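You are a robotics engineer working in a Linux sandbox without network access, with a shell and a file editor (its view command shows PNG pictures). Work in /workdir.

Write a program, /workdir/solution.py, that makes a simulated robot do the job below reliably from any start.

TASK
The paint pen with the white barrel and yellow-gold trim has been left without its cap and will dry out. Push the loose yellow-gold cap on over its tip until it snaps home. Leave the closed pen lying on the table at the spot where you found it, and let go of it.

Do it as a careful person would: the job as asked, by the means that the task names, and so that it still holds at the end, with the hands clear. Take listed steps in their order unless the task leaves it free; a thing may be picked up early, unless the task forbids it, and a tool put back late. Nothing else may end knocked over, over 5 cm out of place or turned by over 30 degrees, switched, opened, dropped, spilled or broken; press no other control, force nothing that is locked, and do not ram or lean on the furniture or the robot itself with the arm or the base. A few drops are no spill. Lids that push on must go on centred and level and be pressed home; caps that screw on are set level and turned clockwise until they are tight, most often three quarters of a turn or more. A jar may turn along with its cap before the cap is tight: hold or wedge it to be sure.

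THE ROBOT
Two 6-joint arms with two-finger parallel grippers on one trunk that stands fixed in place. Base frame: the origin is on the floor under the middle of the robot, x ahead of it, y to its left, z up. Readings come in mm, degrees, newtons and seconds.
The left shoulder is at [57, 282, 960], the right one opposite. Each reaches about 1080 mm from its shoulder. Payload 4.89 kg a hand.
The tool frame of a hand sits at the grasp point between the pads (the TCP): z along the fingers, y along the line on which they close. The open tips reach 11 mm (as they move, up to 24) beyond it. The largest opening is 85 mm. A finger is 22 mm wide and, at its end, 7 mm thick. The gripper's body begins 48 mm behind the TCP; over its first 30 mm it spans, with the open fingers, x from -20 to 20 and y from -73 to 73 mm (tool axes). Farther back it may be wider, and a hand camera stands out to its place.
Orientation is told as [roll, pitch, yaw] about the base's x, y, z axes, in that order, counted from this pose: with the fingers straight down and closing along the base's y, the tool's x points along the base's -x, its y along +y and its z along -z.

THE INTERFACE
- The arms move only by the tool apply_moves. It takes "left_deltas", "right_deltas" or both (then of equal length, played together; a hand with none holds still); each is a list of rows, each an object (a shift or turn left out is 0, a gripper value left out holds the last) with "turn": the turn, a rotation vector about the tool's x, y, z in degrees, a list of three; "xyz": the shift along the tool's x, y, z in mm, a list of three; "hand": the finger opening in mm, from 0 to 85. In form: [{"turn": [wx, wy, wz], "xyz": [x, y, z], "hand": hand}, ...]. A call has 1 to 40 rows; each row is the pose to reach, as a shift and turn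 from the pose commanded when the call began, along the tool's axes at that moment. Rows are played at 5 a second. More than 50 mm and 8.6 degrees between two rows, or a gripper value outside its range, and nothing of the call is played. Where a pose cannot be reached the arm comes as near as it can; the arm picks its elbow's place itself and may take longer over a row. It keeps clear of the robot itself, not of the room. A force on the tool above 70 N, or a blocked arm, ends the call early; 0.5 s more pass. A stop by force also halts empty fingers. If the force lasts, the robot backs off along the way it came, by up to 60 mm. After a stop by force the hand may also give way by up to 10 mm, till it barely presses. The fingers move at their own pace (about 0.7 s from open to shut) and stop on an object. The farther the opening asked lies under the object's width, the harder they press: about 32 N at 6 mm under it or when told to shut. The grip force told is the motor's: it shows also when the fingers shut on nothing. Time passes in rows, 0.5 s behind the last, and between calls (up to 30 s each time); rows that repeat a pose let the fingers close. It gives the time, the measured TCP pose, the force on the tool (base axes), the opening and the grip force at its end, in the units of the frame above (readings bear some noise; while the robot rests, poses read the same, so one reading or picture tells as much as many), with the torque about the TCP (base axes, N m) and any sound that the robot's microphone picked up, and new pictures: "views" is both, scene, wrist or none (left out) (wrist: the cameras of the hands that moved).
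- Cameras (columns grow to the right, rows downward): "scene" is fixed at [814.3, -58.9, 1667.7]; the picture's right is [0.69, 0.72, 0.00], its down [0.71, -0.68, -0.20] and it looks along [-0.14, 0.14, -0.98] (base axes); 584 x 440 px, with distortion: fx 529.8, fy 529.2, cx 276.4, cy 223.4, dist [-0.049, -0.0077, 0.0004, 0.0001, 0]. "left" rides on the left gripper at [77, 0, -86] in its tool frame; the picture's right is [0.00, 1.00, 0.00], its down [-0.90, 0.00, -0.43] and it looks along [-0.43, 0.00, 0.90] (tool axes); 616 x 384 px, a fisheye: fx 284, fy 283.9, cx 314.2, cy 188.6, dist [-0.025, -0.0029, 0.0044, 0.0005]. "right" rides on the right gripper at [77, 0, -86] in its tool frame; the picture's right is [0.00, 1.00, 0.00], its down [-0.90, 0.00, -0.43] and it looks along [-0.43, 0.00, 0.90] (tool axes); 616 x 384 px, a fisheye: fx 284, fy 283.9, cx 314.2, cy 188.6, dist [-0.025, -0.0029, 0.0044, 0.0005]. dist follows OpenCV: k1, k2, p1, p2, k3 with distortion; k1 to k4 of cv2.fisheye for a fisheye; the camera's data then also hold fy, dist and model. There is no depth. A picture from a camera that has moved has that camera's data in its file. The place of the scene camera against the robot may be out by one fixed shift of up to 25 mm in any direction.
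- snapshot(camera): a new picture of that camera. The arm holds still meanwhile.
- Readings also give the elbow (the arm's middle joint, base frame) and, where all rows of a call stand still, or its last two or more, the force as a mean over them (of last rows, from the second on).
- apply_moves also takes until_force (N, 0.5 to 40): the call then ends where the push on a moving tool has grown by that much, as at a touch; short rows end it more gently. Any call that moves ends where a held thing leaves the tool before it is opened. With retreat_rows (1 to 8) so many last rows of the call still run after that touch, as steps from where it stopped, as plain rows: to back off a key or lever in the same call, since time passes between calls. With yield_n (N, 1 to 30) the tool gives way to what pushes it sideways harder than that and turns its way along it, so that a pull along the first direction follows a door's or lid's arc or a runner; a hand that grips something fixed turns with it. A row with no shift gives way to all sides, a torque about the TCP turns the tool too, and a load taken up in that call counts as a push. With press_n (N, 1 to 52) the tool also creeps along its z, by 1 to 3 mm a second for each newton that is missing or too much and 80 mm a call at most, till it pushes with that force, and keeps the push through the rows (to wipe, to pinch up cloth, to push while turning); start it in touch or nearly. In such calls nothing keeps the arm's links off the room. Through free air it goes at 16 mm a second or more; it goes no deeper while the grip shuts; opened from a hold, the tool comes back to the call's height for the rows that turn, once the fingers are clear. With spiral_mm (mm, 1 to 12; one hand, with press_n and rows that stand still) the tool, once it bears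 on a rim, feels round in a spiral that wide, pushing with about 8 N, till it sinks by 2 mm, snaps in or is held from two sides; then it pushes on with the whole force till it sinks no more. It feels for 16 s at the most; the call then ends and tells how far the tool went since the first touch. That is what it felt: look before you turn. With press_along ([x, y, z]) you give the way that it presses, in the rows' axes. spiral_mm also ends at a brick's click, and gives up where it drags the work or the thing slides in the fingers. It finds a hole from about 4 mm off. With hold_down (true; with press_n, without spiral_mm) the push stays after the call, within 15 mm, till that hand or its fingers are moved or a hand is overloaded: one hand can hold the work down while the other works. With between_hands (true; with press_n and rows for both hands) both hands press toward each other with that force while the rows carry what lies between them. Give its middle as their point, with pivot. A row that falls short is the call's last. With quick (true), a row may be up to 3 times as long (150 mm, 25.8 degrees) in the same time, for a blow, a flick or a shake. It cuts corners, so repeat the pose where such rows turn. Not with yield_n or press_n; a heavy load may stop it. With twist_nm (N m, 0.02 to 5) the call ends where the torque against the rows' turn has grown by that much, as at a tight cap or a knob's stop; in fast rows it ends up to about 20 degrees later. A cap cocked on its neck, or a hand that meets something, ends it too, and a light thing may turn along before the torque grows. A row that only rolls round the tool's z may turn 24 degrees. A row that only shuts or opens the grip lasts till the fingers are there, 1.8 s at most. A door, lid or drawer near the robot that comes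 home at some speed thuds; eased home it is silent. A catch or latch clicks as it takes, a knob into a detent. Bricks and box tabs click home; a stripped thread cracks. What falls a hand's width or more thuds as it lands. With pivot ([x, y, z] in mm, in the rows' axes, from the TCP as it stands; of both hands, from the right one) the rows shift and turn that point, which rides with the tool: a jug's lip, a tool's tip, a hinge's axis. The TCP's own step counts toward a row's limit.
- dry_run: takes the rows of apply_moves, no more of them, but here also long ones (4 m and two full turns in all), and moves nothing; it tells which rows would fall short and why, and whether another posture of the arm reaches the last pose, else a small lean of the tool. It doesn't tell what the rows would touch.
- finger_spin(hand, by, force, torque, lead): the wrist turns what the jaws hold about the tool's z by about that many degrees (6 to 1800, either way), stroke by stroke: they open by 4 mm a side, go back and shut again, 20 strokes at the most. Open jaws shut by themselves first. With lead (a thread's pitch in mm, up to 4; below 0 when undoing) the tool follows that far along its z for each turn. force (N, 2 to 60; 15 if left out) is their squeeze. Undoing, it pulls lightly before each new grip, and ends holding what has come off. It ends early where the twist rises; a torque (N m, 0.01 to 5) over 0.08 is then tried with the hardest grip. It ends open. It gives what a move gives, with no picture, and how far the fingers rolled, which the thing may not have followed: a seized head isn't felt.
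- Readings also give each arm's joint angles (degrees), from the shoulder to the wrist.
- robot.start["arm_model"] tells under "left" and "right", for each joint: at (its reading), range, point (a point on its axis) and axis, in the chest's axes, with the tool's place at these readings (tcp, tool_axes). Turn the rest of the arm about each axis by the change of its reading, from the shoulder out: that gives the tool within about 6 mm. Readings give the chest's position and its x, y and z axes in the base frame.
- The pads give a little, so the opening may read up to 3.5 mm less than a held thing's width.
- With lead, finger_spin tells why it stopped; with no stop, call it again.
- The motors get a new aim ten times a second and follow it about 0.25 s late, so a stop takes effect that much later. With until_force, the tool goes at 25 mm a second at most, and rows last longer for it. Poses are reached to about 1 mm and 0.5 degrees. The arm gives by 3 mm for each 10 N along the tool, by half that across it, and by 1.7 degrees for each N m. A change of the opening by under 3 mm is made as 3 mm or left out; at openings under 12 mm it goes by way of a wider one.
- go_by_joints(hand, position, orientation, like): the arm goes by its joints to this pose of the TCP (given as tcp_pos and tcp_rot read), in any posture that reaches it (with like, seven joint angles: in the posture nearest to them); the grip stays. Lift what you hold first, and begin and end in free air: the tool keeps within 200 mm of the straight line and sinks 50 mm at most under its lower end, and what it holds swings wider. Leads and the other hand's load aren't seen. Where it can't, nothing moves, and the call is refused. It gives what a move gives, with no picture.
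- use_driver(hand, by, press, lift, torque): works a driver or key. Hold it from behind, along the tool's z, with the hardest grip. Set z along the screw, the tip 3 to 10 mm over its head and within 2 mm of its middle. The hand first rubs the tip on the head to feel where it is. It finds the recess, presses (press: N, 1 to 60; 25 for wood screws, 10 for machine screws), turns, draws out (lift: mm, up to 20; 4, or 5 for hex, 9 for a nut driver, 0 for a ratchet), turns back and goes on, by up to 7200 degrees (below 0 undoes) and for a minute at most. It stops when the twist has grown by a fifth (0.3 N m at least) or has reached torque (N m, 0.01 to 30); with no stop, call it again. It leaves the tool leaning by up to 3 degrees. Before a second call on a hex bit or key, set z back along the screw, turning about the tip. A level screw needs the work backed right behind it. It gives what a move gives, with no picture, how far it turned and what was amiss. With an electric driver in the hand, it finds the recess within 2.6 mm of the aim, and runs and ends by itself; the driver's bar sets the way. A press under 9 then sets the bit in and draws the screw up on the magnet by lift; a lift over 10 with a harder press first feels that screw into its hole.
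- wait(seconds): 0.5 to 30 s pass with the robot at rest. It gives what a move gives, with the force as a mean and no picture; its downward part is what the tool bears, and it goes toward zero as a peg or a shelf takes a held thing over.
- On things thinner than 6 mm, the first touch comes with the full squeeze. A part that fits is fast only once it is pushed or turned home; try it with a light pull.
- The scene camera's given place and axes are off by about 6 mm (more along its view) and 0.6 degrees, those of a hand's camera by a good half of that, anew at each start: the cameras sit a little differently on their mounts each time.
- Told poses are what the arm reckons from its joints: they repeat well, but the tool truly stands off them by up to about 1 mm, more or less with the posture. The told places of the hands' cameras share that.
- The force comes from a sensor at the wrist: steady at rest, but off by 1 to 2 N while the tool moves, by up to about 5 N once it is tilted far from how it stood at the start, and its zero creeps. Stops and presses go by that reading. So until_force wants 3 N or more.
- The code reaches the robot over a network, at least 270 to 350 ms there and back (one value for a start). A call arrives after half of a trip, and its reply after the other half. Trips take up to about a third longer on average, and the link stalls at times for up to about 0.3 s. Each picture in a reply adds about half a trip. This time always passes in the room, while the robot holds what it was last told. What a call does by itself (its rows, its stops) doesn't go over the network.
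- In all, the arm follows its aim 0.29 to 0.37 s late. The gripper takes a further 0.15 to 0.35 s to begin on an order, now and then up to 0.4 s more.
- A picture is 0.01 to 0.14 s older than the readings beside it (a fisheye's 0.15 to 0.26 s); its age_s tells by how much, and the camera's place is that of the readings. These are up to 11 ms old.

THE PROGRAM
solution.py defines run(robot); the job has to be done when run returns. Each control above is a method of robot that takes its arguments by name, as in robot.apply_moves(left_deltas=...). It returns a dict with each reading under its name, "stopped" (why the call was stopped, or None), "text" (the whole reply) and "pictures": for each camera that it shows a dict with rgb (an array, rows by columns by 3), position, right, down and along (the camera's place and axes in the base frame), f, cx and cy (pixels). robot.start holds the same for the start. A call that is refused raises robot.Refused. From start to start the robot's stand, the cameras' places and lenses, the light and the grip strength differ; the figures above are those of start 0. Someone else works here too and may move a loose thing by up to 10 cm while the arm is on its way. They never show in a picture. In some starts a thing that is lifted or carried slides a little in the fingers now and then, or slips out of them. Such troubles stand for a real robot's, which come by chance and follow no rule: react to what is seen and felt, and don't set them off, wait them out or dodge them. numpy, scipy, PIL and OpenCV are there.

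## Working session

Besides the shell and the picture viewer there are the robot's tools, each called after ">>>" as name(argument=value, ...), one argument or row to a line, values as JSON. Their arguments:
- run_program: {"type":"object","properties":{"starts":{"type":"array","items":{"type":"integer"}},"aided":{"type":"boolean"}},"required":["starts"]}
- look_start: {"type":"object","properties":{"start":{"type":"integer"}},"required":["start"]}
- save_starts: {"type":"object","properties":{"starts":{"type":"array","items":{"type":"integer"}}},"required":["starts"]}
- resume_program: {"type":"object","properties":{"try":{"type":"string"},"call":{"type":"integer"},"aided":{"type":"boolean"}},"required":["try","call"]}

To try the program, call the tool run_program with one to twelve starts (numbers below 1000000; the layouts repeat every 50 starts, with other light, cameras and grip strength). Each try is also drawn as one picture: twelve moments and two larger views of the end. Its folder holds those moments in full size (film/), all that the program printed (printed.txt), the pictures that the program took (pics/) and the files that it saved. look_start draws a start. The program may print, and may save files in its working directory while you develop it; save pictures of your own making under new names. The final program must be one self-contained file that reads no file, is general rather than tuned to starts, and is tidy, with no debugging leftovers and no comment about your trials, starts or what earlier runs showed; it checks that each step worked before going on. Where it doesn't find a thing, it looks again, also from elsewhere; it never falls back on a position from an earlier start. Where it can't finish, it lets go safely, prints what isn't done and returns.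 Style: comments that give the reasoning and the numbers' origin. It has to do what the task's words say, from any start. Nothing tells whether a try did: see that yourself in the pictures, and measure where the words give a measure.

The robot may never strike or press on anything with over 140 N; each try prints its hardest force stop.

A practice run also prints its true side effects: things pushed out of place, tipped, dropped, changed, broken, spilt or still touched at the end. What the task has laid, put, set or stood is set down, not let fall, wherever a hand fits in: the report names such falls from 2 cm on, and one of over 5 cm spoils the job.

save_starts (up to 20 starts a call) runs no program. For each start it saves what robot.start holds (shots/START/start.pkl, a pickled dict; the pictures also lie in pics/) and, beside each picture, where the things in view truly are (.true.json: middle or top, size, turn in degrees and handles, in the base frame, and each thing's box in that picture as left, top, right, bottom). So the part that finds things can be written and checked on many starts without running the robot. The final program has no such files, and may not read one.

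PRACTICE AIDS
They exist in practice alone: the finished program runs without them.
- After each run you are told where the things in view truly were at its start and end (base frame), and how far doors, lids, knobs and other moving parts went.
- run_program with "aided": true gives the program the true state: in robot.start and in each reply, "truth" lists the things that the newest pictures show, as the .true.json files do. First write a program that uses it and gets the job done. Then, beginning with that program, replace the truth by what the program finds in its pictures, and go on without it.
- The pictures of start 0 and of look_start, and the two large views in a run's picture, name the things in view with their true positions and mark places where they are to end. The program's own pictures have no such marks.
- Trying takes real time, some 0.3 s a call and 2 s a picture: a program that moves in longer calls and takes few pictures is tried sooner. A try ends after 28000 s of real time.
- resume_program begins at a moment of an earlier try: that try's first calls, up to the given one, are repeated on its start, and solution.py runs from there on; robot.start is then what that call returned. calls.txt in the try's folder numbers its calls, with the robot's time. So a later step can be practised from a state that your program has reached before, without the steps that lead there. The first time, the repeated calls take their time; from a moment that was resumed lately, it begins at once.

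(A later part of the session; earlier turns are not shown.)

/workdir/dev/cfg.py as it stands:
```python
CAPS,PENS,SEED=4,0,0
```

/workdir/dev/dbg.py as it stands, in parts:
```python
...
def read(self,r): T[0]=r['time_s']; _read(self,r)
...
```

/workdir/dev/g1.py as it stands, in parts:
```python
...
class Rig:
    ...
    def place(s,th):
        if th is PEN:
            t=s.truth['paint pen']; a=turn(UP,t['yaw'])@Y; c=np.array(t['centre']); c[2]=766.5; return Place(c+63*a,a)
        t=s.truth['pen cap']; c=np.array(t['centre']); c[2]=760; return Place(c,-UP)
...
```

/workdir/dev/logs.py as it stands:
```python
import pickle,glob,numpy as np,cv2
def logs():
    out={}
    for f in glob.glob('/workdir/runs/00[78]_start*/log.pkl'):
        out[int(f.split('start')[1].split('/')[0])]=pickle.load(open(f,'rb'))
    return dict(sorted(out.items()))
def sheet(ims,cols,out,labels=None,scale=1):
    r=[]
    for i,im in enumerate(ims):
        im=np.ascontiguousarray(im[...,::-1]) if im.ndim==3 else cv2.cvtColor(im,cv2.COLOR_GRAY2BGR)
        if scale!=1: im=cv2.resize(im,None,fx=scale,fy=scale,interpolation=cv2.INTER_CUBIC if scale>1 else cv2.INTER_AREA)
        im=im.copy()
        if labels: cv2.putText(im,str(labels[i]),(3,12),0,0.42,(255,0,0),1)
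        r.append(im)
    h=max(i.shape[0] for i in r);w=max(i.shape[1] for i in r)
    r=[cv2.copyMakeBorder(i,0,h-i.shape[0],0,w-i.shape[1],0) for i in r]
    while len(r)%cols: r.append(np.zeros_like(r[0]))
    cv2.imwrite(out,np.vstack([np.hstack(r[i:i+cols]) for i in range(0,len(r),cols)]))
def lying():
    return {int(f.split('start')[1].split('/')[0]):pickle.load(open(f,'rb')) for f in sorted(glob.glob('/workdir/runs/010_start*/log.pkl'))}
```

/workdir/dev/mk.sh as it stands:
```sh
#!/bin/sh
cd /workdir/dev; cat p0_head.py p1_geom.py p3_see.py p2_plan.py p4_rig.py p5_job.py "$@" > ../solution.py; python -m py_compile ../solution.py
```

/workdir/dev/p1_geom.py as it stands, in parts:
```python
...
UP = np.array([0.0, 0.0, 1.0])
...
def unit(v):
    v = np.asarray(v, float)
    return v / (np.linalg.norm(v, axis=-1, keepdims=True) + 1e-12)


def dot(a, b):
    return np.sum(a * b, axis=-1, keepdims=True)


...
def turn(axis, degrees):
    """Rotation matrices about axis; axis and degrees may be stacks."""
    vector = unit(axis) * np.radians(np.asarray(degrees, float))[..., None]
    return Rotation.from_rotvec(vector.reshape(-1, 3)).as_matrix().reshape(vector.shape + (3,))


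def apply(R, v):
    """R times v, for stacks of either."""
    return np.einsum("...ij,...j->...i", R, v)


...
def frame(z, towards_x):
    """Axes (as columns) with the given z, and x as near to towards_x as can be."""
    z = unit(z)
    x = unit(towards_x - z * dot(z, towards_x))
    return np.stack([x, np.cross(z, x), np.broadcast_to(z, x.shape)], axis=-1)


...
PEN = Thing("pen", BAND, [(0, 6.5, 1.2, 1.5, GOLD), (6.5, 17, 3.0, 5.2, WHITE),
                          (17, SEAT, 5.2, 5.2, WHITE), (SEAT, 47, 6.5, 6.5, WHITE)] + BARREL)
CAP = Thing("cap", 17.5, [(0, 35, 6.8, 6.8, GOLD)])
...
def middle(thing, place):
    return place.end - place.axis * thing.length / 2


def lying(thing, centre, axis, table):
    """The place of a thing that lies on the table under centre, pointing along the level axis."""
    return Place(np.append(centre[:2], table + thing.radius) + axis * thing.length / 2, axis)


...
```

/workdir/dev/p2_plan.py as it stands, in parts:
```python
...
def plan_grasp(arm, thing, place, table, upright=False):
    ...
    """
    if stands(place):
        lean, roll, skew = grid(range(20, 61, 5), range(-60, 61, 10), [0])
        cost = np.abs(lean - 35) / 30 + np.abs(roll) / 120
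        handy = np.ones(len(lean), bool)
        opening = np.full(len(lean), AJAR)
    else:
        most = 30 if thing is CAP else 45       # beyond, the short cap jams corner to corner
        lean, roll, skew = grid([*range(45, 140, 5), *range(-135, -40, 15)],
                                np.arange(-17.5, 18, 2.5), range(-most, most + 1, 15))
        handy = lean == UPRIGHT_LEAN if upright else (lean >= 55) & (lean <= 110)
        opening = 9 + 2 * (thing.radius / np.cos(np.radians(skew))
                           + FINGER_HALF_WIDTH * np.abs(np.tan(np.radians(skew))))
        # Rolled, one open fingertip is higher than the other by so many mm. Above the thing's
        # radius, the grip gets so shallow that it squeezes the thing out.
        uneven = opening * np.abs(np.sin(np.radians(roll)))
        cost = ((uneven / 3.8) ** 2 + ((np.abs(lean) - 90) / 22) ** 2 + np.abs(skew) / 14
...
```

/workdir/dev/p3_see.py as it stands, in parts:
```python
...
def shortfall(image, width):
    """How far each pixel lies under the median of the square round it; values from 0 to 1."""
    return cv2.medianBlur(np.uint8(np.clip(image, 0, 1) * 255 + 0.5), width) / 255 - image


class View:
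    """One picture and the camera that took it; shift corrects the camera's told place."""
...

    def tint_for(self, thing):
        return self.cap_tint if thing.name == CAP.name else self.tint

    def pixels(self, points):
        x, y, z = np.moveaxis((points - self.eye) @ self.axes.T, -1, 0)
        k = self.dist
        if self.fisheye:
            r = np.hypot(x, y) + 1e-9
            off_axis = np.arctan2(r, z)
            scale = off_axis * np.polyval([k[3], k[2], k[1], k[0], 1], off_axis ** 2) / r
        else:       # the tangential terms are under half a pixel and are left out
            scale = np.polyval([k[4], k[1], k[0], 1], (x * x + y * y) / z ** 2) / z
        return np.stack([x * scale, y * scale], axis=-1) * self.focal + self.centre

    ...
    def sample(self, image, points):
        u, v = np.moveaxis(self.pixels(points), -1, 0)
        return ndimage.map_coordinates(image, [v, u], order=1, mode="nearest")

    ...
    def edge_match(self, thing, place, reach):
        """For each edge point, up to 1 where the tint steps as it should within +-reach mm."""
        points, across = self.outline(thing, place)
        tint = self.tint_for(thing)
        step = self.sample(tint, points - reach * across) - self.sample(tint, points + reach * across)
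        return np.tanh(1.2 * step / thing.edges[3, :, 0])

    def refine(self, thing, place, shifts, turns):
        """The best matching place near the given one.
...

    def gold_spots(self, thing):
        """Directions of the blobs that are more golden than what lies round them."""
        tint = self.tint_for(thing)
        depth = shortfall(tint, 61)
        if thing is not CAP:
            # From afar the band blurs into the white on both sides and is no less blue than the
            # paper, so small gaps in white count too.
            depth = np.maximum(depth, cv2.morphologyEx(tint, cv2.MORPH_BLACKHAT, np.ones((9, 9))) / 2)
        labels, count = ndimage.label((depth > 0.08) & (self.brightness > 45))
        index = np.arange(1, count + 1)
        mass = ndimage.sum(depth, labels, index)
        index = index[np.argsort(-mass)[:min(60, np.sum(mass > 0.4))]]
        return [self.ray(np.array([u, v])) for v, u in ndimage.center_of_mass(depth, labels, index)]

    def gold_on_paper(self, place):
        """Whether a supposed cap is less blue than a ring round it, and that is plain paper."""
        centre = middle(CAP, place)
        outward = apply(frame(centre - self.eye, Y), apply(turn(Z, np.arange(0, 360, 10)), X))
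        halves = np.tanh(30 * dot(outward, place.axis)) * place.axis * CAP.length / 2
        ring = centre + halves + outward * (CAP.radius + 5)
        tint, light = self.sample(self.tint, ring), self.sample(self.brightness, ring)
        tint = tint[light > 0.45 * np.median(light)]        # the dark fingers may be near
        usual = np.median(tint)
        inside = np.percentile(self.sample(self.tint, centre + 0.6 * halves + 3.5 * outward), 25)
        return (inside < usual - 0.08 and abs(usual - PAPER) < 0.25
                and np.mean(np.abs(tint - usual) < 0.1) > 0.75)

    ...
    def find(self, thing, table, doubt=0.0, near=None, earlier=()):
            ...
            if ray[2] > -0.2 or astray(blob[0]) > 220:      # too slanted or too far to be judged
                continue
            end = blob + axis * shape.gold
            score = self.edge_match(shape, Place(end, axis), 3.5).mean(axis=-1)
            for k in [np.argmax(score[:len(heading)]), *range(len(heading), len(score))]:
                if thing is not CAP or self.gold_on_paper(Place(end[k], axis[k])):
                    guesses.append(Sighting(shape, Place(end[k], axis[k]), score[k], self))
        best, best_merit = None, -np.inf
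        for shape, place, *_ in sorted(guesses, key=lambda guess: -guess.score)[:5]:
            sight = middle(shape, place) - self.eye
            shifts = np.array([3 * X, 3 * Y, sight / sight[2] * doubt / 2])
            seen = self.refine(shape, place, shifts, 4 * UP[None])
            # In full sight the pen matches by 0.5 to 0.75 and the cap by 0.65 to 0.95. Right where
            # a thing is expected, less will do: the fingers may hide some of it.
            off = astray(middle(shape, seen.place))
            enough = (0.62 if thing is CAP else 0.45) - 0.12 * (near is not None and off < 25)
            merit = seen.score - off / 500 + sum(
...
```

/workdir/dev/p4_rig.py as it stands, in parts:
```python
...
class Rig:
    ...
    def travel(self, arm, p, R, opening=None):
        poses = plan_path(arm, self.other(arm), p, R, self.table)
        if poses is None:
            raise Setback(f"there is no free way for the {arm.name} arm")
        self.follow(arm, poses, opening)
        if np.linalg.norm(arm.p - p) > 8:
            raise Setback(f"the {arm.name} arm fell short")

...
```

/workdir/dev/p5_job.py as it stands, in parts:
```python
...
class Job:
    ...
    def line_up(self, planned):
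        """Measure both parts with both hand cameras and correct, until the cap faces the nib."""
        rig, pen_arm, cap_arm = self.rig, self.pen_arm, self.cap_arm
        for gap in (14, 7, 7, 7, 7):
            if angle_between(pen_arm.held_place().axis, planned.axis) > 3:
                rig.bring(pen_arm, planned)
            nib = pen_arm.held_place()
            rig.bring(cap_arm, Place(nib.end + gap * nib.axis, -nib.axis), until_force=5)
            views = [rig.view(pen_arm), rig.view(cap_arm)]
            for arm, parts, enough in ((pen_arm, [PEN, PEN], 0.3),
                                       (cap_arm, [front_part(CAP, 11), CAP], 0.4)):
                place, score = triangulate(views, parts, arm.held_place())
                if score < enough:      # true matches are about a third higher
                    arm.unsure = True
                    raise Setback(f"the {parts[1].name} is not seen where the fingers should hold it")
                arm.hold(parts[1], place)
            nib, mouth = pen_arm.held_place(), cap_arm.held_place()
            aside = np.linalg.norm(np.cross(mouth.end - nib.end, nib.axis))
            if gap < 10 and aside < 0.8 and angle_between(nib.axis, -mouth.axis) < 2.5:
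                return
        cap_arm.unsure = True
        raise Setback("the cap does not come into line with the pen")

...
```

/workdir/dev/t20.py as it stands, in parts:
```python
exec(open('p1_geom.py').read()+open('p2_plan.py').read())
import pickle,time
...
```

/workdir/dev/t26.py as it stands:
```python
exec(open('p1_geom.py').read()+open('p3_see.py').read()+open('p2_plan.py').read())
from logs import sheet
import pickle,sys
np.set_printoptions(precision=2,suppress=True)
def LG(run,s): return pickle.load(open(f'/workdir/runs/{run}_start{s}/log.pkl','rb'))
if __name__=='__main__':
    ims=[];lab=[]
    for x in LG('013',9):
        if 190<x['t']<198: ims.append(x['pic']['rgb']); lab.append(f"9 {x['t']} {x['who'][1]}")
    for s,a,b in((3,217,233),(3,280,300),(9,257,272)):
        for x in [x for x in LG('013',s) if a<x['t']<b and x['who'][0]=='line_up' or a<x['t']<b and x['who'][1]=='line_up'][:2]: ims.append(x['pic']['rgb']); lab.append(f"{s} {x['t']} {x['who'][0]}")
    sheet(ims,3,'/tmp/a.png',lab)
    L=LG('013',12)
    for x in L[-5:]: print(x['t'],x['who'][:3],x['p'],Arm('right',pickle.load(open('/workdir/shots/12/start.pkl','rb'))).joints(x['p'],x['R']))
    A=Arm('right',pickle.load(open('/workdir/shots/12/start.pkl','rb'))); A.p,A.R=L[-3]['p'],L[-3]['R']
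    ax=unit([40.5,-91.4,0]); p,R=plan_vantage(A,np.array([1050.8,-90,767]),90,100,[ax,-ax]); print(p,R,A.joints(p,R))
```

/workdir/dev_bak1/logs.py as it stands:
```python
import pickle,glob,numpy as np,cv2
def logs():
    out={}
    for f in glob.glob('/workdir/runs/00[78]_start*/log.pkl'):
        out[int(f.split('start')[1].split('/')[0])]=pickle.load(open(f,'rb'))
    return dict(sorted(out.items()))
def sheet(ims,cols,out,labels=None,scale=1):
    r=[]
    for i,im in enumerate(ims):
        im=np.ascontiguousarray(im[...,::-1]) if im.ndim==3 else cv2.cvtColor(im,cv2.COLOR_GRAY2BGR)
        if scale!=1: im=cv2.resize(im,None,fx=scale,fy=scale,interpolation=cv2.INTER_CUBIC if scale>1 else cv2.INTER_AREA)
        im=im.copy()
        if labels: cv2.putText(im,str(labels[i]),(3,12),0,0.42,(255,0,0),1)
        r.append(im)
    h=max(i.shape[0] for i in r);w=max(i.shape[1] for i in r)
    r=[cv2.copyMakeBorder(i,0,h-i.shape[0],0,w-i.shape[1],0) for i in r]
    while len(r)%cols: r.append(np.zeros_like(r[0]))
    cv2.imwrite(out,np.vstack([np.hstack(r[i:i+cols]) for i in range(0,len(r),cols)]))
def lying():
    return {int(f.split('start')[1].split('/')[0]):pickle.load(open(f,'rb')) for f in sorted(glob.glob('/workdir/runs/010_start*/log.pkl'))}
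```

View /tmp/a.png

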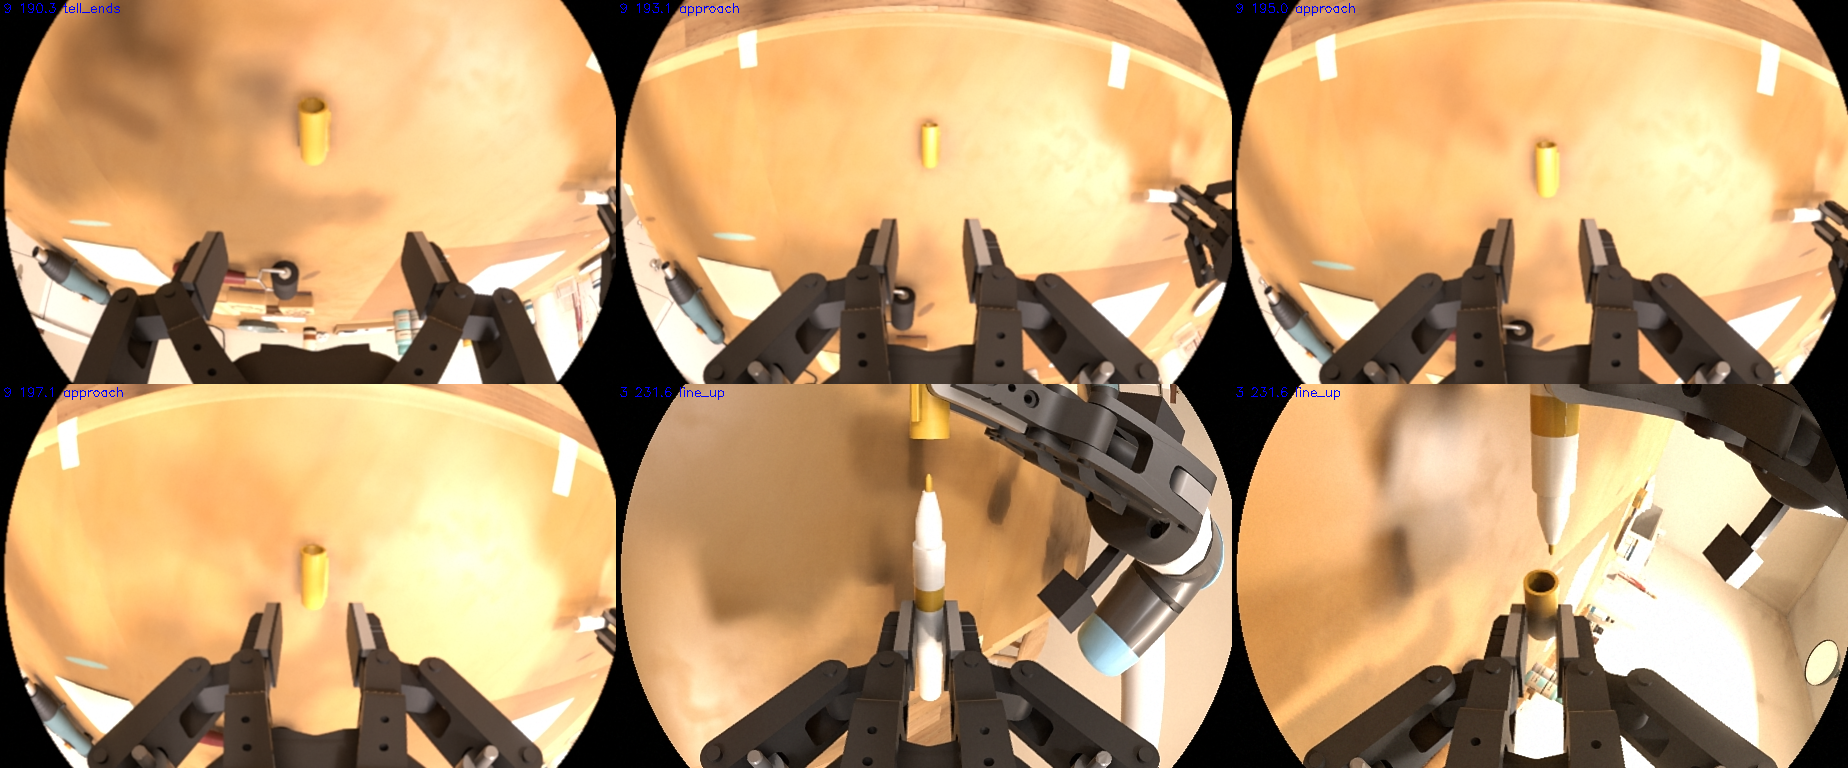

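```bash
cd /workdir/dev; cat > t27.py <<'EOF'
exec(open('t26.py').read().split("if __name__")[0])
ims=[]
for x in LG('013',9):
    if x['t'] in [y['t'] for y in LG('013',9) if 196<y['t']<198 or 212<y['t']<214]:
        v=View(x['pic'],x['shift'])
        r=v.refine(CAP,lying(CAP,np.array([888.8,-36,0.]),unit([-1,-.03,0]),760.5),3*np.eye(3)[:2],4*UP[None]); place=r.place
        print(middle(CAP,place),r.score,v.gold_on_paper(place))
        centre = middle(CAP, place)
        outward = apply(frame(centre - v.eye, Y), apply(turn(Z, np.arange(0, 360, 10)), X))
        halves = np.tanh(30 * dot(outward, place.axis)) * place.axis * CAP.length / 2
        print(v.sample(v.tint,centre+halves+outward*11.8)); print(v.sample(v.tint,centre+.6*halves+outward*3.5))
        for ray in v.gold_spots(CAP)[:4]: print(v.eye+ray*(767-v.eye[2])/ray[2],end=' ')
        ims+=[x['pic']['rgb'],np.uint8(np.clip(v.tint,0,1)*255),np.uint8(np.clip(v.cap_tint,0,1)*255),np.uint8(shortfall(v.cap_tint,61)>0.08)*255]
sheet(ims[:4],2,'/tmp/a.png')
EOF
python t27.py
```

```text
[888.58 -36.1  767.3 ] 0.7946440067558526 True
[0.74 0.74 0.74 0.74 0.73 0.72 0.72 0.71 0.71 0.7  0.7  0.7  0.7  0.7
 0.69 0.69 0.69 0.69 0.7  0.66 0.64 0.63 0.63 0.64 0.65 0.65 0.66 0.67
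 0.67 0.67 0.68 0.68 0.68 0.68 0.69 0.69]
[0.48 0.5  0.5  0.51 0.51 0.52 0.53 0.54 0.53 0.52 0.51 0.49 0.48 0.46
 0.45 0.43 0.43 0.42 0.41 0.41 0.41 0.42 0.43 0.46 0.49 0.51 0.52 0.52
 0.53 0.55 0.54 0.52 0.49 0.47 0.46 0.45]
[903.79 -39.77 767.  ] [1304.2  555.   767. ] [1025.47  -12.8   767.  ] [ 788.95 -147.66  767.  ] [888.66 -36.11 767.3 ] 0.7984115983570719 True
[0.75 0.74 0.74 0.74 0.73 0.73 0.73 0.72 0.71 0.7  0.7  0.7  0.7  0.69
 0.69 0.7  0.7  0.69 0.71 0.65 0.64 0.64 0.64 0.64 0.65 0.65 0.66 0.67
 0.67 0.67 0.67 0.68 0.68 0.68 0.68 0.69]
[0.46 0.5  0.51 0.51 0.51 0.52 0.53 0.53 0.52 0.51 0.5  0.49 0.47 0.46
 0.44 0.43 0.43 0.42 0.41 0.41 0.41 0.42 0.43 0.45 0.48 0.51 0.52 0.52
 0.54 0.56 0.55 0.53 0.5  0.48 0.46 0.46]
[904.14 -39.82 767.  ] [1313.24  566.34  767.  ] [1026.11  -12.22  767.  ] [ 789.11 -149.78  767.  ] 
```

View /tmp/a.png

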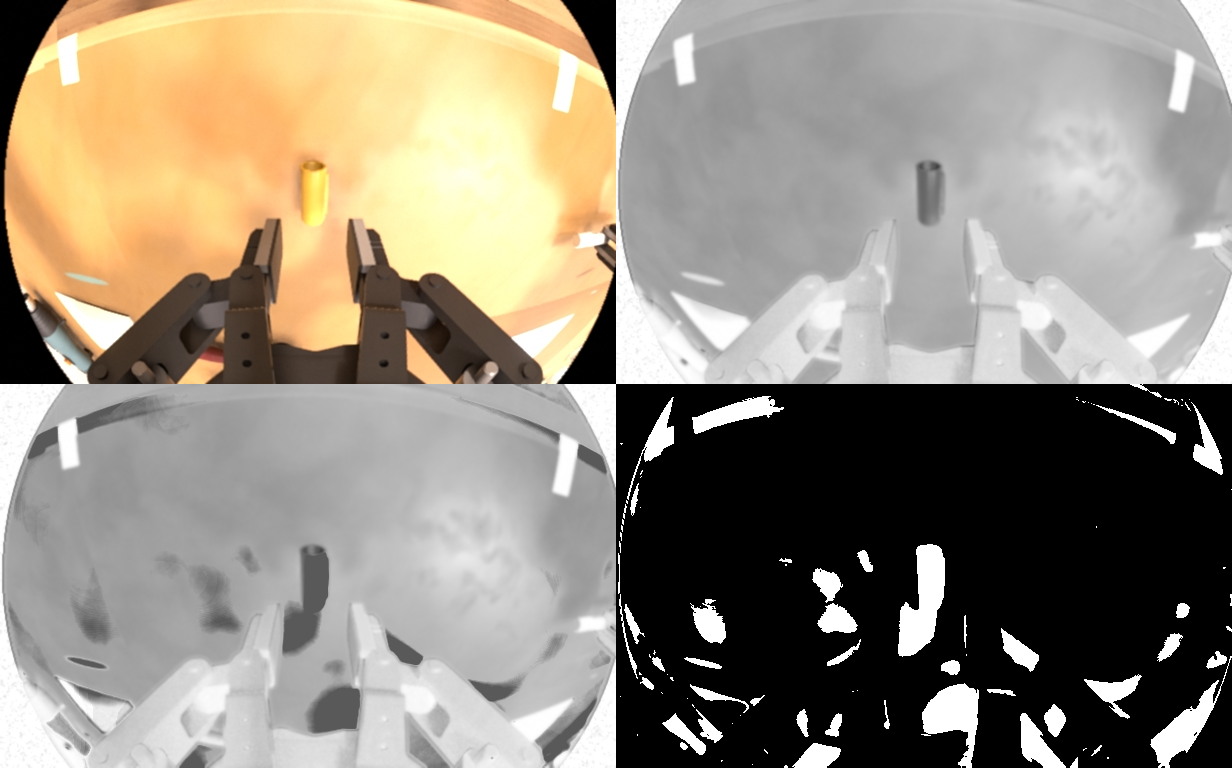

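```bash
cd /workdir/dev; python - <<'EOF'
def sub(f,a,b):
    s=open(f).read(); assert s.count(a)==1,(f,a,s.count(a)); open(f,'w').write(s.replace(a,b))
def block(f,a,b,new):
    s=open(f).read(); i=s.index(a); j=s.index(b,i); open(f,'w').write(s[:i]+new+s[j:])
block('p3_see.py','    def gold_spots','    def gold_on_paper','''    def gold_spots(self, thing):
        """Directions of the blobs that are more golden than what lies round them."""
        depth = shortfall(self.tint, 61)
        if thing is CAP:        # with its glints and without: overexposed paper can pass for one
            depths = [depth, shortfall(self.cap_tint, 61)]
        else:
            # From afar the band blurs into the white on both sides and is no less blue than the
            # paper, so small gaps in white count too.
            gaps = cv2.morphologyEx(self.tint, cv2.MORPH_BLACKHAT, np.ones((9, 9)))
            depths = [np.maximum(depth, gaps / 2)]
        for depth in depths:
            labels, count = ndimage.label((depth > 0.08) & (self.brightness > 45))
            index = np.arange(1, count + 1)
            mass = ndimage.sum(depth, labels, index)
            index = index[np.argsort(-mass)[:min(60, np.sum(mass > 0.4))]]
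            for v, u in ndimage.center_of_mass(depth, labels, index):
                yield self.ray(np.array([u, v]))

''')
block('p3_see.py','    def tint_for','    def pixels','')
sub('p3_see.py','''        tint = self.tint_for(thing)
''','''        tint = self.cap_tint if thing.name == CAP.name else self.tint
''')
sub('p3_see.py','-guess.score)[:5]','-guess.score)[:6]')
sub('p2_plan.py','[*range(45, 140, 5), *range(-135, -40, 15)]','[*range(30, 140, 5), *range(-135, -25, 15)]')
sub('p4_rig.py','np.linalg.norm(arm.p - p) > 8:','np.linalg.norm(arm.p - p) > 30:')
sub('p5_job.py','[PEN, PEN], 0.3)','[PEN, PEN], 0.22)')
EOF
python t20.py | head -17; echo "CAPS,PENS,SEED=0,3,1" > cfg.py; ./mk.sh dbg.py cfg.py inj.py
```

```text
pen per heading 0,30..330: H handy own, u unhandy own, o other arm, . none
880 HHHHHHHHHHHH HHHHHHHHHHHH HHHHHHHHHHHH HHHHHHHHHHHH HHHHHHHHHHHH HHHHHHHHHHHH 
920 HHuuuuuuHHHH HHHHHHHHHHHH HHHHHHHHHHHH HHHHHHHHHHHH HHHHHHHHHHHH HHHHHHHHHHHH 
960 uuouuuuuouHu HHHuuuuuHHHH HHHHHHHHHHHH HHHHHHHHHHHH HHHHHHHHHHHH HHHHHHHHHHHH 
1000 oooooooooooo HuouuuuuouHH HHHuuuuuHHHH HHHHHHHHHHHH HHHHHHHHHHHH HHHHHHHHHHHH 
1040 oooooooooooo uooooooooouu HuouuuuuouHH HHHuuuuuuHHH HHHuHHHHuHHH HHHHHHHHHHHH 
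1080 oooooooooooo oooo.ooooo.o uo.........u uu.uuuuu.uuu HHHuuuuuuHHH HHHuuuuuuHHH 
1120 ooo........o ............ ............ ............ uu........uu uuu.uuuu.uuu 
cap per heading 0,30..330: H handy own, u unhandy own, o other arm, . none
880 HHHHHHHHHHHH HHHHHHHHHHHH HHHHHHHHHHHH HHHHHHHHHHHH HHHHHHHHHHHH HHHHouuuuuou 
920 HHHHHHHHHHHH HHHHHHHHHHHH HHHHHHHHHHHH HHHHHHHHHHHH HHHHuuuuuuuH uuuuoouuuooo 
960 HHHHHHHHHHHH HHHHHHHHHHHH HHHHHHHHHHHH HHHHouuuuuoH HHHuoouuuuou oooooooooooo 
1000 HHHHHHHHHHHH HHHHHHHHHHHH HHHHuuuuuuuH HHHuouuuuuou oooooooooooo oooooooooooo 
1040 HHHHuHHuHuHH HHHHuuuuuuuH HHHuouuuuuou oooooooooooo oooooooooooo oooooooooooo 
1080 HHHu.uuuuuuH Huu..uuuu..u ............ oo..oooo..oo oooooooo.ooo oooooooooooo 
1120 uuu........u ............ ............ ............ oo........oo oo..oooo..oo 
0.013556037393827287
```

>>> run_program(
  starts=[1,2,4,7,13,17],
  aided=true,
)

```text
start 1: the program ran to its end; ended at 289 s after 144 calls; force stops 0; side effects: none; picture: runs/014_start1/film.png
truly, at the start (base frame, mm): paint pen middle [871.0, 163.0, 766.0], turned -1.0 degrees; pen cap middle [880.0, -49.0, 777.0], turned -90.0 degrees
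truly, at the end (base frame, mm): paint pen middle [879.0, 162.0, 767.0], turned -180.0 degrees; pen cap middle [879.0, 216.0, 766.0], turned -1.0 degrees
truly, parts that move: brayer roller turns from 0 (shut) to 360 (open) degrees: 0.3 at the start, 0.3 to 0.3 on the way, 0.3 at the end; sepia ink pad lid turns from 0 (shut) to 170 (open) degrees: -0 at the start, -0 to -0 on the way, -0 at the end; teal paint flip lid turns from 0 (shut) to 160 (open) degrees: -0 at the start, -0 to -0 on the way, -0 at the end; white paint flip lid turns from 0 (shut) to 160 (open) degrees: -0 at the start, -0 to -0 on the way, -0 at the end; heat tool switch slides from 0 (shut) to 12 (open) mm: 0 at the start, 0 to 0 on the way, 0 at the end
[0] survey
    spot [872.1 163.7 766.4] [  1.5 100.    0. ] table 759.9
[4] fetch left pen
    at [871.4 163.2 765. ] [  1.9 100.    0. ] 0.7 cost 0.0 True lean 90 roll 0 skew 0 table 758.5
    load [65.4 -0.3 20.8] 89.9 gap 12.4 table 760.4
INJECT lay pen [862.1 168.5 766.4] [88.6 46.4  0. ]
   laid [862.1 167.7 764.7] [88.6 46.4 -0.4]
[42] fetch left pen
    at [863.3 168.5 766.9] [88.8 46.   0. ] 0.62 cost 0.0 True lean 90 roll 0 skew 0 table 760.4
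    load [65.1  0.1 19.9] 90.4 gap 12.4 table 760.4
INJECT lay pen [951.  177.7 766.4] [-25.9  96.6   0. ]
   laid [950.5 178.4 765.2] [-26.6  96.4   0.1]
[87] fetch left pen
    at [950.2 179.5 766.9] [-27.1  96.3   0. ] 0.66 cost 0.2 True lean 95 roll 3 skew 0 table 760.4
    load [64.9  0.6 16.1] 94.8 gap 12.7 table 760.4
INJECT lay pen [929.  227.3 766.4] [99.4 10.9  0. ]
   laid [928.6 227.3 766. ] [99.4 10.7  0.7]
[124] fetch left pen
    at [929.  227.7 766.9] [99.3 11.5  0. ] 0.59 cost 1.1 True lean 90 roll 0 skew 15 table 760.4
    load [64.3 -0.3 19.2] 90.2 gap 12.4 table 760.4
[159] fetch right cap
    at [879.2 -49.7 777.9] [   0.    0. -100.] 0.74 cost 0.0 True lean 35 roll 0 skew 0 table 760.4
    load [14.  -0.8 36.6] 35.0 gap 15.9 table 760.4
[178] join
Setback: the pen slipped out of the fingers.
[186] recover
[190] fetch left pen
    at [897.2 241.3 766.9] [-61.1  79.2   0. ] 0.65 cost 0.0 True lean 90 roll 0 skew 0 table 760.4
    load [64.9  0.7 20. ] 90.0 gap 12.7 table 760.4
[215] join
    tri pen 0.9mm 1.2deg 0.51;    tri cap 1.4mm 1.6deg 0.82
    tri pen 0.2mm 0.2deg 0.51;    tri cap 0.1mm 0.7deg 0.82
 (25.7 4|1) (25.2 8|1) (25.7 12|2) (25.9 16|2) (26.1 21|2) (27.0 23|3*) (26.9 6|1*) (27.1 -1|3*) (26.8 -3|3*)  snapped True snap
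[259] finish
    load [65.2  0.6 18.4] 90.5 gap 12.7 table 760.4
[266] put_back left
    cap_gap -0.24
Done: the cap is snapped home and the pen lies where it was found.

start 2: the program ran to its end; ended at 424 s after 219 calls; force stops 0; side effects: none; picture: runs/014_start2/film.png
truly, at the start (base frame, mm): paint pen middle [971.0, 113.0, 766.0], turned -1.0 degrees
truly, at the end (base frame, mm): paint pen middle [974.0, 111.0, 767.0], turned -178.0 degrees; pen cap middle [972.0, 165.0, 768.0], turned 3.0 degrees
truly, parts that move: brayer roller turns from 0 (shut) to 360 (open) degrees: 0.3 at the start, 0.3 to 0.3 on the way, 0.3 at the end; sepia ink pad lid turns from 0 (shut) to 170 (open) degrees: -0 at the start, -0 to -0 on the way, -0 at the end; teal paint flip lid turns from 0 (shut) to 160 (open) degrees: -0 at the start, -0 to -0 on the way, -0 at the end; white paint flip lid turns from 0 (shut) to 160 (open) degrees: -0 at the start, -0 to -0 on the way, -0 at the end; heat tool switch slides from 0 (shut) to 12 (open) mm: 0 at the start, 0 to 0 on the way, 0 at the end
 ] 0.68 cost 0.1 True lean 95 roll 0 skew 0 table 758.4
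    load [65.6  0.4 16.2] 94.7 gap 12.4 table 760.6
INJECT lay pen [979.5 102.2 767.1] [86.9 49.6  0. ]
   laid [980.4 103.  767.7] [86.4 50.3  0.2]
[48] fetch left pen
    at [987.1  95.3 767.1] [86.8 49.6  0. ] 0.63 cost 1.4 True lean 70 roll 5 skew 0 table 760.6
    load [60.3  0.1 47.2] 69.9 gap 12.7 table 760.6
INJECT lay pen [943.6  60.1 767.1] [96.6 25.8  0. ]
   laid [944.   60.1 764.9] [96.5 26.1  0.1]
[91] fetch left pen
    at [943.9  62.2 767.1] [96.6 25.9  0. ] 0.6 cost 0.5 True lean 75 roll 0 skew 0 table 760.6
    load [62.2 -0.1 39.5] 74.9 gap 12.7 table 760.6
INJECT lay pen [1024.4   57.5  767.1] [-99.1 -13.    0. ]
Setback: the pen slipped out of the fingers.
[140] recover
[144] fetch left pen
    at [1042.2   82.3  767.1] [-44.6 -89.5   0. ] 0.42 cost 16.1 False lean 130 roll -3 skew 45 table 760.6
[172] fetch left pen
    at [1039.7   92.9  767.1] [-86.4 -50.3   0. ] 0.52 cost 10.5 False lean 125 roll -5 skew 15 table 760.6
[196] set_aside left
Setback: the pen slipped out of the fingers.
[201] recover
[205] fetch left pen
    at [935.6 112.6 767.1] [-100.   -1.    0.] 0.54 cost 0.2 True lean 100 roll 0 skew 0 table 760.6
    load [63.5  0.   9.6] 100.5 gap 12.7 table 760.6
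[227] fetch right cap
Setback: the pen slipped out of the fingers.
[231] recover
[234] fetch left pen
    at [937.4 144.5 767.1] [-99.9   3.7   0. ] 0.59 cost 0.1 True lean 95 roll 0 skew 0 table 760.6
    load [64.9 -0.2 15. ] 95.1 gap 12.7 table 760.6
[256] fetch right cap
    at [978.1 -99.  778.1] [   0.    0. -100.] 0.75 cost 0.0 True lean 35 roll 0 skew 0 table 760.6
    load [15.   0.1 36.5] 34.9 gap 16.1 table 760.6
[278] join
Setback: the pen slipped out of the fingers.
[285] recover
[288] fetch left pen
    at [1011.4  -17.3  767.1] [-35.  -93.7   0. ] 0.5 cost 16.8 False lean 45 roll -3 skew 45 table 760.6
[326] fetch left pen
    at [1014.7  -14.9  767.1] [  9.3 -99.6   0. ] 0.63 cost 7.4 True lean 55 roll -13 skew 15 table 760.6
    load [53.5 11.6 65.1] 57.5 gap 12.7 table 760.6
[360] join
    tri pen 0.9mm 1.1deg 0.46;    tri cap 2.6mm 3.2deg 0.82
    tri pen 0.2mm 0.1deg 0.46;    tri cap 0.7mm 0.6deg 0.83
 (25.7 3|1) (26.0 7|2) (26.2 9|2) (26.2 12|2) (26.2 16|2) (27.1 19|2*) (27.3 7|0*) (27.1 0|0*) (27.3 -4|1*)  snapped True snap
[395] finish
    load [53.3 11.7 65.3] 56.8 gap 12.7 table 760.6
[400] put_back left
    cap_gap 0.55
Done: the cap is snapped home and the pen lies where it was found.

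start 4: the program ran to its end; ended at 258 s after 131 calls; force stops 0; side effects: none; picture: runs/014_start4/film.png
truly, at the start (base frame, mm): paint pen middle [921.0, 63.0, 766.0], turned -1.0 degrees
truly, at the end (base frame, mm): paint pen middle [922.0, 62.0, 768.0], turned 136.0 degrees; pen cap middle [922.0, 116.0, 768.0], turned -90.0 degrees
truly, parts that move: brayer roller turns from 0 (shut) to 360 (open) degrees: 0.3 at the start, 0.3 to 0.3 on the way, 0.3 at the end; sepia ink pad lid turns from 0 (shut) to 170 (open) degrees: -0 at the start, -0 to -0 on the way, -0 at the end; white paint flip lid turns from 0 (shut) to 160 (open) degrees: -0 at the start, -0 to -0 on the way, -0 at the end; teal paint flip lid turns from 0 (shut) to 160 (open) degrees: -0 at the start, -0 to -0 on the way, -0 at the end; heat tool switch slides from 0 (shut) to 12 (open) mm: 0 at the start, 0 to 0 on the way, 0 at the end
[0] survey
    spot [922.1  62.4 769.2] [  0.4 100.    0. ] table 762.7
[4] fetch left pen
    at [833.5 109.6 765.6] [-42.   90.7   0. ] 0.65 cost 0.0 True lean 90 roll 0 skew 0 table 759.1
    load [66.1 -0.4 21.3] 89.4 gap 12.4 table 760.6
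INJECT lay pen [908.5 110.6 769.2] [-80.  -59.9   0. ]
   laid [908.9 110.9 765. ] [-80.1 -59.9   0. ]
[54] fetch left pen
    at [907.5 110.2 767.1] [-80.  -59.9   0. ] 0.51 cost 0.1 True lean 95 roll 0 skew 0 table 760.6
    load [65.9  0.1 15.4] 95.2 gap 12.4 table 760.6
INJECT lay pen [875.5 140.6 769.2] [-4.4 99.9  0. ]
   laid [875.3 140.1 764.9] [-4.5 99.9 -0.1]
[93] fetch left pen
    at [874.7 140.2 767.1] [-4.6 99.9  0. ] 0.66 cost 0.0 True lean 90 roll 0 skew 0 table 760.6
    load [65.1 -0.5 20.2] 89.9 gap 12.4 table 760.6
INJECT lay pen [967.5  62.8 769.2] [  4.8 -99.9   0. ]
   laid [967.8  63.1 767. ] [  4.5 -99.9   0. ]
[136] fetch left pen
    at [976.6  62.1 767.1] [  4.1 -99.9   0. ] 0.5 cost 2.2 True lean 70 roll -10 skew 0 table 760.6
    load [60.6  0.5 49.4] 69.6 gap 12.8 table 760.6
[167] fetch right cap
    at [ 926.6 -149.   778.1] [   0.    0. -100.] 0.75 cost 0.0 True lean 35 roll 0 skew 0 table 760.6
    load [14.3 -1.1 36.6] 35.1 gap 16.0 table 760.6
[189] join
    tri pen 1.5mm 0.5deg 0.51;    tri cap 1.7mm 1.1deg 0.86
    tri pen 0.2mm 0.1deg 0.53;    tri cap 0.4mm 1.3deg 0.86
 (25.6 5|1) (25.9 9|1) (26.2 12|1) (26.0 16|1) (27.1 19|1*) (27.1 6|2*) (26.9 1|3*) (27.0 -3|3*)  snapped True snap
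[227] finish
    load [61.6 -0.3 48. ] 70.3 gap 12.8 table 760.6
[234] put_back left
    cap_gap 0.62
Done: the cap is snapped home and the pen lies where it was found.

start 7: the program ran to its end; ended at 1556 s after 761 calls; force stops 0; side effects: gold marker was pushed out of place; picture: runs/014_start7/film.png
truly, at the start (base frame, mm): paint pen middle [971.0, 113.0, 766.0], turned -1.0 degrees; pen cap middle [980.0, -99.0, 777.0], turned -90.0 degrees
truly, at the end (base frame, mm): paint pen middle [963.0, -76.0, 767.0], turned -78.0 degrees; pen cap middle [910.0, -88.0, 767.0], turned 102.0 degrees
truly, parts that move: brayer roller turns from 0 (shut) to 360 (open) degrees: 0.3 at the start, 0.3 to 0.3 on the way, 0.3 at the end; sepia ink pad lid turns from 0 (shut) to 170 (open) degrees: -0 at the start, -0 to -0 on the way, -0 at the end; teal paint flip lid turns from 0 (shut) to 160 (open) degrees: -0 at the start, -0 to -0 on the way, -0 at the end; heat tool switch slides from 0 (shut) to 12 (open) mm: 0 at the start, 0 to 0 on the way, 0 at the end
0.7  0.2] 115.1 gap 12.9 table 759.1
 (920.4 4|1) (920.3 7|1) (920.2 10|1) (920.2 12|2) (920.1 15|2) (920.1 18|2) (920.0 20|2) (920.0 23|2) (920.0 25|2) (920.0 28|3) (920.0 31|3) (919.9 34|3)Setback: the pen gave way under the press.
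[1166] recover
[1170] put_down left
Setback: the capped pen slipped out of the fingers.
[1175] recover
[1178] fetch left pen
    at [981.5 -99.4 765.6] [-95.5  29.7   0. ] 0.51 cost 9.9 False lean 130 roll -2 skew 0 table 759.1
[1210] set_aside left
[1220] fetch left pen
    at [940.3 -47.9 765.6] [-86.4  50.3   0. ] 0.59 cost 1.3 True lean 115 roll 0 skew 0 table 759.1
    load [60.7  0.5 -4.8] 115.1 gap 12.9 table 759.1
[1243] press_home
    load [61.8  1.4 -3.2] 113.2 gap 12.2 table 759.1
 (920.6 4|2) (920.6 7|2) (920.5 10|2) (920.4 13|2) (920.4 16|2) (920.3 18|2) (920.3 20|2) (920.2 23|2) (920.2 26|2) (920.1 28|2) (920.1 31|3) (920.1 34|3)Setback: the pen gave way under the press.
[1286] recover
[1290] put_down left
Setback: the capped pen slipped out of the fingers.
[1300] recover
[1304] fetch left pen
    at [951.8 -50.7 765.6] [-64.   76.8   0. ] 0.61 cost 1.6 True lean 115 roll 3 skew 0 table 759.1
    load [62.   1.1 -0.4] 113.1 gap 12.9 table 759.1
[1331] press_home
Setback: the capped pen slipped out of the fingers.
[1339] recover
[1343] fetch left pen
    at [ 997.  -121.3  765.6] [-85.3 -52.1   0. ] 0.6 cost 1.3 True lean 115 roll 0 skew 0 table 759.1
[1374] set_aside right
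[1385] fetch left pen
    at [938.8 -48.5 765.6] [-100.    -0.4    0. ] 0.59 cost 1.4 True lean 115 roll -3 skew 0 table 759.1
    load [59.8 -0.1 -3.5] 114.9 gap 12.9 table 759.1
[1413] press_home
    load [59.2  0.3 -3.9] 115.2 gap 12.9 table 759.1
 (920.5 4|2) (920.4 7|2) (920.3 10|2) (920.3 13|2) (920.2 16|2) (920.1 18|2) (920.1 20|2) (920.1 23|2) (920.0 25|2) (920.0 28|3) (919.9 31|3) (919.9 34|3)Setback: the pen gave way under the press.
[1456] recover
[1459] put_down left
[1477] fetch left pen
    at [961.3 -42.3 765.6] [  1.6 100.    0. ] 0.62 cost 4.2 True lean 115 roll 15 skew 0 table 759.1
    load [60.1 -0.1 -0.7] 115.1 gap 12.9 table 759.1
[1507] press_home
Setback: the capped pen slipped out of the fingers.
[1514] recover
[1518] fetch left pen
    at [955.2 -52.6 765.6] [-90.7  42.1   0. ] 0.58 cost 1.6 True lean 115 roll 0 skew 0 table 759.1
    load [59.5  0.1 -3.8] 114.7 gap 12.9 table 759.1
[1542] press_home
Setback: the capped pen slipped out of the fingers.
Not done: the pen is not capped, because too many steps went wrong.

start 13: the program ran to its end; ended at 231 s after 126 calls; force stops 0; side effects: none; picture: runs/014_start13/film.png
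truly, at the start (base frame, mm): paint pen middle [921.0, 113.0, 766.0], turned -1.0 degrees; pen cap middle [930.0, -99.0, 777.0], turned -90.0 degrees
truly, at the end (base frame, mm): paint pen middle [922.0, 112.0, 768.0], turned -178.0 degrees; pen cap middle [921.0, 166.0, 768.0], turned -89.0 degrees
truly, parts that move: brayer roller turns from 0 (shut) to 360 (open) degrees: 0.3 at the start, 0.3 to 0.3 on the way, 0.3 at the end; sepia ink pad lid turns from 0 (shut) to 170 (open) degrees: -0 at the start, -0 to -0 on the way, -0 at the end; teal paint flip lid turns from 0 (shut) to 160 (open) degrees: -0 at the start, -0 to -0 on the way, -0 at the end; white paint flip lid turns from 0 (shut) to 160 (open) degrees: -0 at the start, -0 to -0 on the way, -0 at the end
[0] survey
    spot [919.8 111.6 769. ] [  0.4 100.    0. ] table 762.5
[4] fetch left pen
    at [852.8  88.6 764.6] [-28.9  95.7   0. ] 0.66 cost 0.0 True lean 90 roll 0 skew 0 table 758.1
    load [66.3 -0.7 21.9] 89.5 gap 12.5 table 760.5
INJECT lay pen [862.6 126.5 769. ] [-91.3 -40.7   0. ]
   laid [862.3 126.6 763.7] [-91.5 -40.4  -0.2]
[46] fetch left pen
    at [860.8 125.9 767. ] [-91.3 -40.7   0. ] 0.54 cost 0.0 True lean 90 roll 0 skew 0 table 760.5
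    load [65.4 -0.3 20.2] 90.1 gap 12.5 table 760.5
INJECT lay pen [970.8  54.1 769. ] [-97.4 -22.6   0. ]
   laid [970.9  55.  768.5] [-97.3 -22.9   0.2]
[78] fetch left pen
    at [971.4  48.9 767. ] [-97.5 -22.3   0. ] 0.48 cost 1.2 True lean 110 roll -5 skew 0 table 760.5
    load [60.9 -0.3  3.1] 109.7 gap 12.9 table 760.5
INJECT lay pen [993.4 172.4 769. ] [-11.6  99.3   0. ]
   laid [993.8 172.4 765.1] [-11.3  99.4   0. ]
[113] fetch left pen
    at [990.3 173.7 767. ] [-11.2  99.4   0. ] 0.62 cost 1.3 True lean 105 roll 8 skew 0 table 760.5
    load [62.7 -0.3  7.8] 105.0 gap 12.9 table 760.5
[138] fetch right cap
    at [928.3 -99.5 778. ] [   0.    0. -100.] 0.74 cost 0.0 True lean 35 roll 0 skew 0 table 760.5
    load [14.5  0.2 36.3] 35.2 gap 16.0 table 760.5
[156] join
    tri pen 1.2mm 1.0deg 0.45;    tri cap 1.7mm 2.7deg 0.80
    tri pen 0.2mm 0.1deg 0.47;    tri cap 0.7mm 4.1deg 0.77
    tri pen 0.2mm 0.0deg 0.45;    tri cap 0.3mm 2.2deg 0.80
 (26.4 2|2) (26.4 7|1) (26.8 10|1) (27.4 14|2) (30.6 14|2*) (30.6 1|3*) (30.5 -4|4*) (30.4 -5|4*)  snapped True snap
[201] finish
    load [60.6  0.1  8.7] 104.4 gap 12.9 table 760.5
[209] put_back left
    cap_gap -0.34
Done: the cap is snapped home and the pen lies where it was found.

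start 17: the program ran to its end; ended at 362 s after 182 calls; force stops 0; side effects: none; picture: runs/014_start17/film.png
truly, at the start (base frame, mm): paint pen middle [971.0, 113.0, 766.0], turned -1.0 degrees
truly, at the end (base frame, mm): paint pen middle [974.0, 112.0, 767.0], turned 180.0 degrees
truly, parts that move: brayer roller turns from 0 (shut) to 360 (open) degrees: 0.3 at the start, 0.3 to 0.3 on the way, 0.3 at the end; sepia ink pad lid turns from 0 (shut) to 170 (open) degrees: -0 at the start, -0 to -0 on the way, -0 at the end; teal paint flip lid turns from 0 (shut) to 160 (open) degrees: -0 at the start, -0 to -0 on the way, -0 at the end; heat tool switch slides from 0 (shut) to 12 (open) mm: 0 at the start, 0 to 0 on the way, 0 at the end
[0] survey
    spot [972.6 112.6 768. ] [  2.6 100.    0. ] table 761.5
[5] fetch left pen
    at [971.6 111.6 765. ] [  2.6 100.    0. ] 0.67 cost 1.4 True lean 100 roll 10 skew 0 table 758.5
    load [64.7  0.3 15.3] 99.5 gap 12.9 table 761.0
INJECT lay pen [1008.2   95.2  768. ] [-50.1 -86.5   0. ]
   laid [1008.2   95.3  764.7] [-50.  -86.6  -0.2]
[46] fetch left pen
    at [1008.5   94.8  767.5] [-50.6 -86.2   0. ] 0.46 cost 6.2 True lean 110 roll -13 skew 15 table 761.0
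    load [62.7 -3.7  6.3] 108.9 gap 12.9 table 761.0
INJECT lay pen [928.8  59.9 768. ] [ 23.9 -97.1   0. ]
   laid [928.6  59.9 766.6] [ 23.9 -97.1   0. ]
[83] fetch left pen
    at [928.4  58.3 767.5] [ 24.7 -96.9   0. ] 0.6 cost 0.4 True lean 80 roll -3 skew 0 table 761.0
    load [64.4 -0.3 34.2] 79.9 gap 12.9 table 761.0
INJECT lay pen [1017.6  124.6  768. ] [-56.8 -82.3   0. ]
   laid [1017.5  124.   769.2] [-56.4 -82.6   0.1]
[126] fetch left pen
    at [1017.6  125.1  767.5] [-58.1 -81.4   0. ] 0.45 cost 4.5 True lean 110 roll -15 skew 0 table 761.0
    load [62.8 -0.7  6.5] 109.5 gap 12.2 table 761.0
[152] fetch right cap
    at [977.2 -98.6 778.5] [   0.    0. -100.] 0.74 cost 0.0 True lean 35 roll 0 skew 0 table 761.0
    load [15.2  0.2 36.1] 35.0 gap 16.1 table 761.0
[173] join
Setback: the cap slipped out of the fingers.
[183] recover
[186] fetch right cap
[192] tell_ends right
    is_mouth False [-85.8  51.4   0. ] face 0.6
    at [ 965.4 -132.5  767.8] [ 85.6 -51.6   0. ] 0.94 cost 0.5 True lean 80 roll -5 skew 0 table 761.0
    load [24.3 -0.8 26.9] 79.9 gap 14.0 table 761.0
[224] join
    tri pen 1.7mm 0.8deg 0.37;    tri cap 3.0mm 6.5deg 0.84
    tri pen 0.0mm 0.1deg 0.38;    tri cap 0.4mm 1.0deg 0.88
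 (25.0 8|1)Setback: the pen slipped out of the fingers.
[247] recover
[250] put_down right
[259] fetch left pen
    at [976.2  67.2 767.5] [-99.8  -6.4   0. ] 0.56 cost 1.3 True lean 115 roll 0 skew 0 table 761.0
    load [61.9  0.7 -6.6] 114.8 gap 12.9 table 761.0
[291] press_home
    load [60.  -0.2 -6. ] 115.1 gap 12.9 table 761.0
 (921.4 4|1) (921.3 7|1) (921.2 10|1) (921.0 13|1) (920.9 15|1) (920.9 17|1) (920.7 20|1) (920.4 22|1) (919.7 25|3*)  snapped True snap
[330] finish
    load [59.3  0.4 -5.8] 115.5 gap 12.9 table 761.0
[334] put_back left
    cap_gap -0.39
Done: the cap is snapped home and the pen lies where it was found.
```

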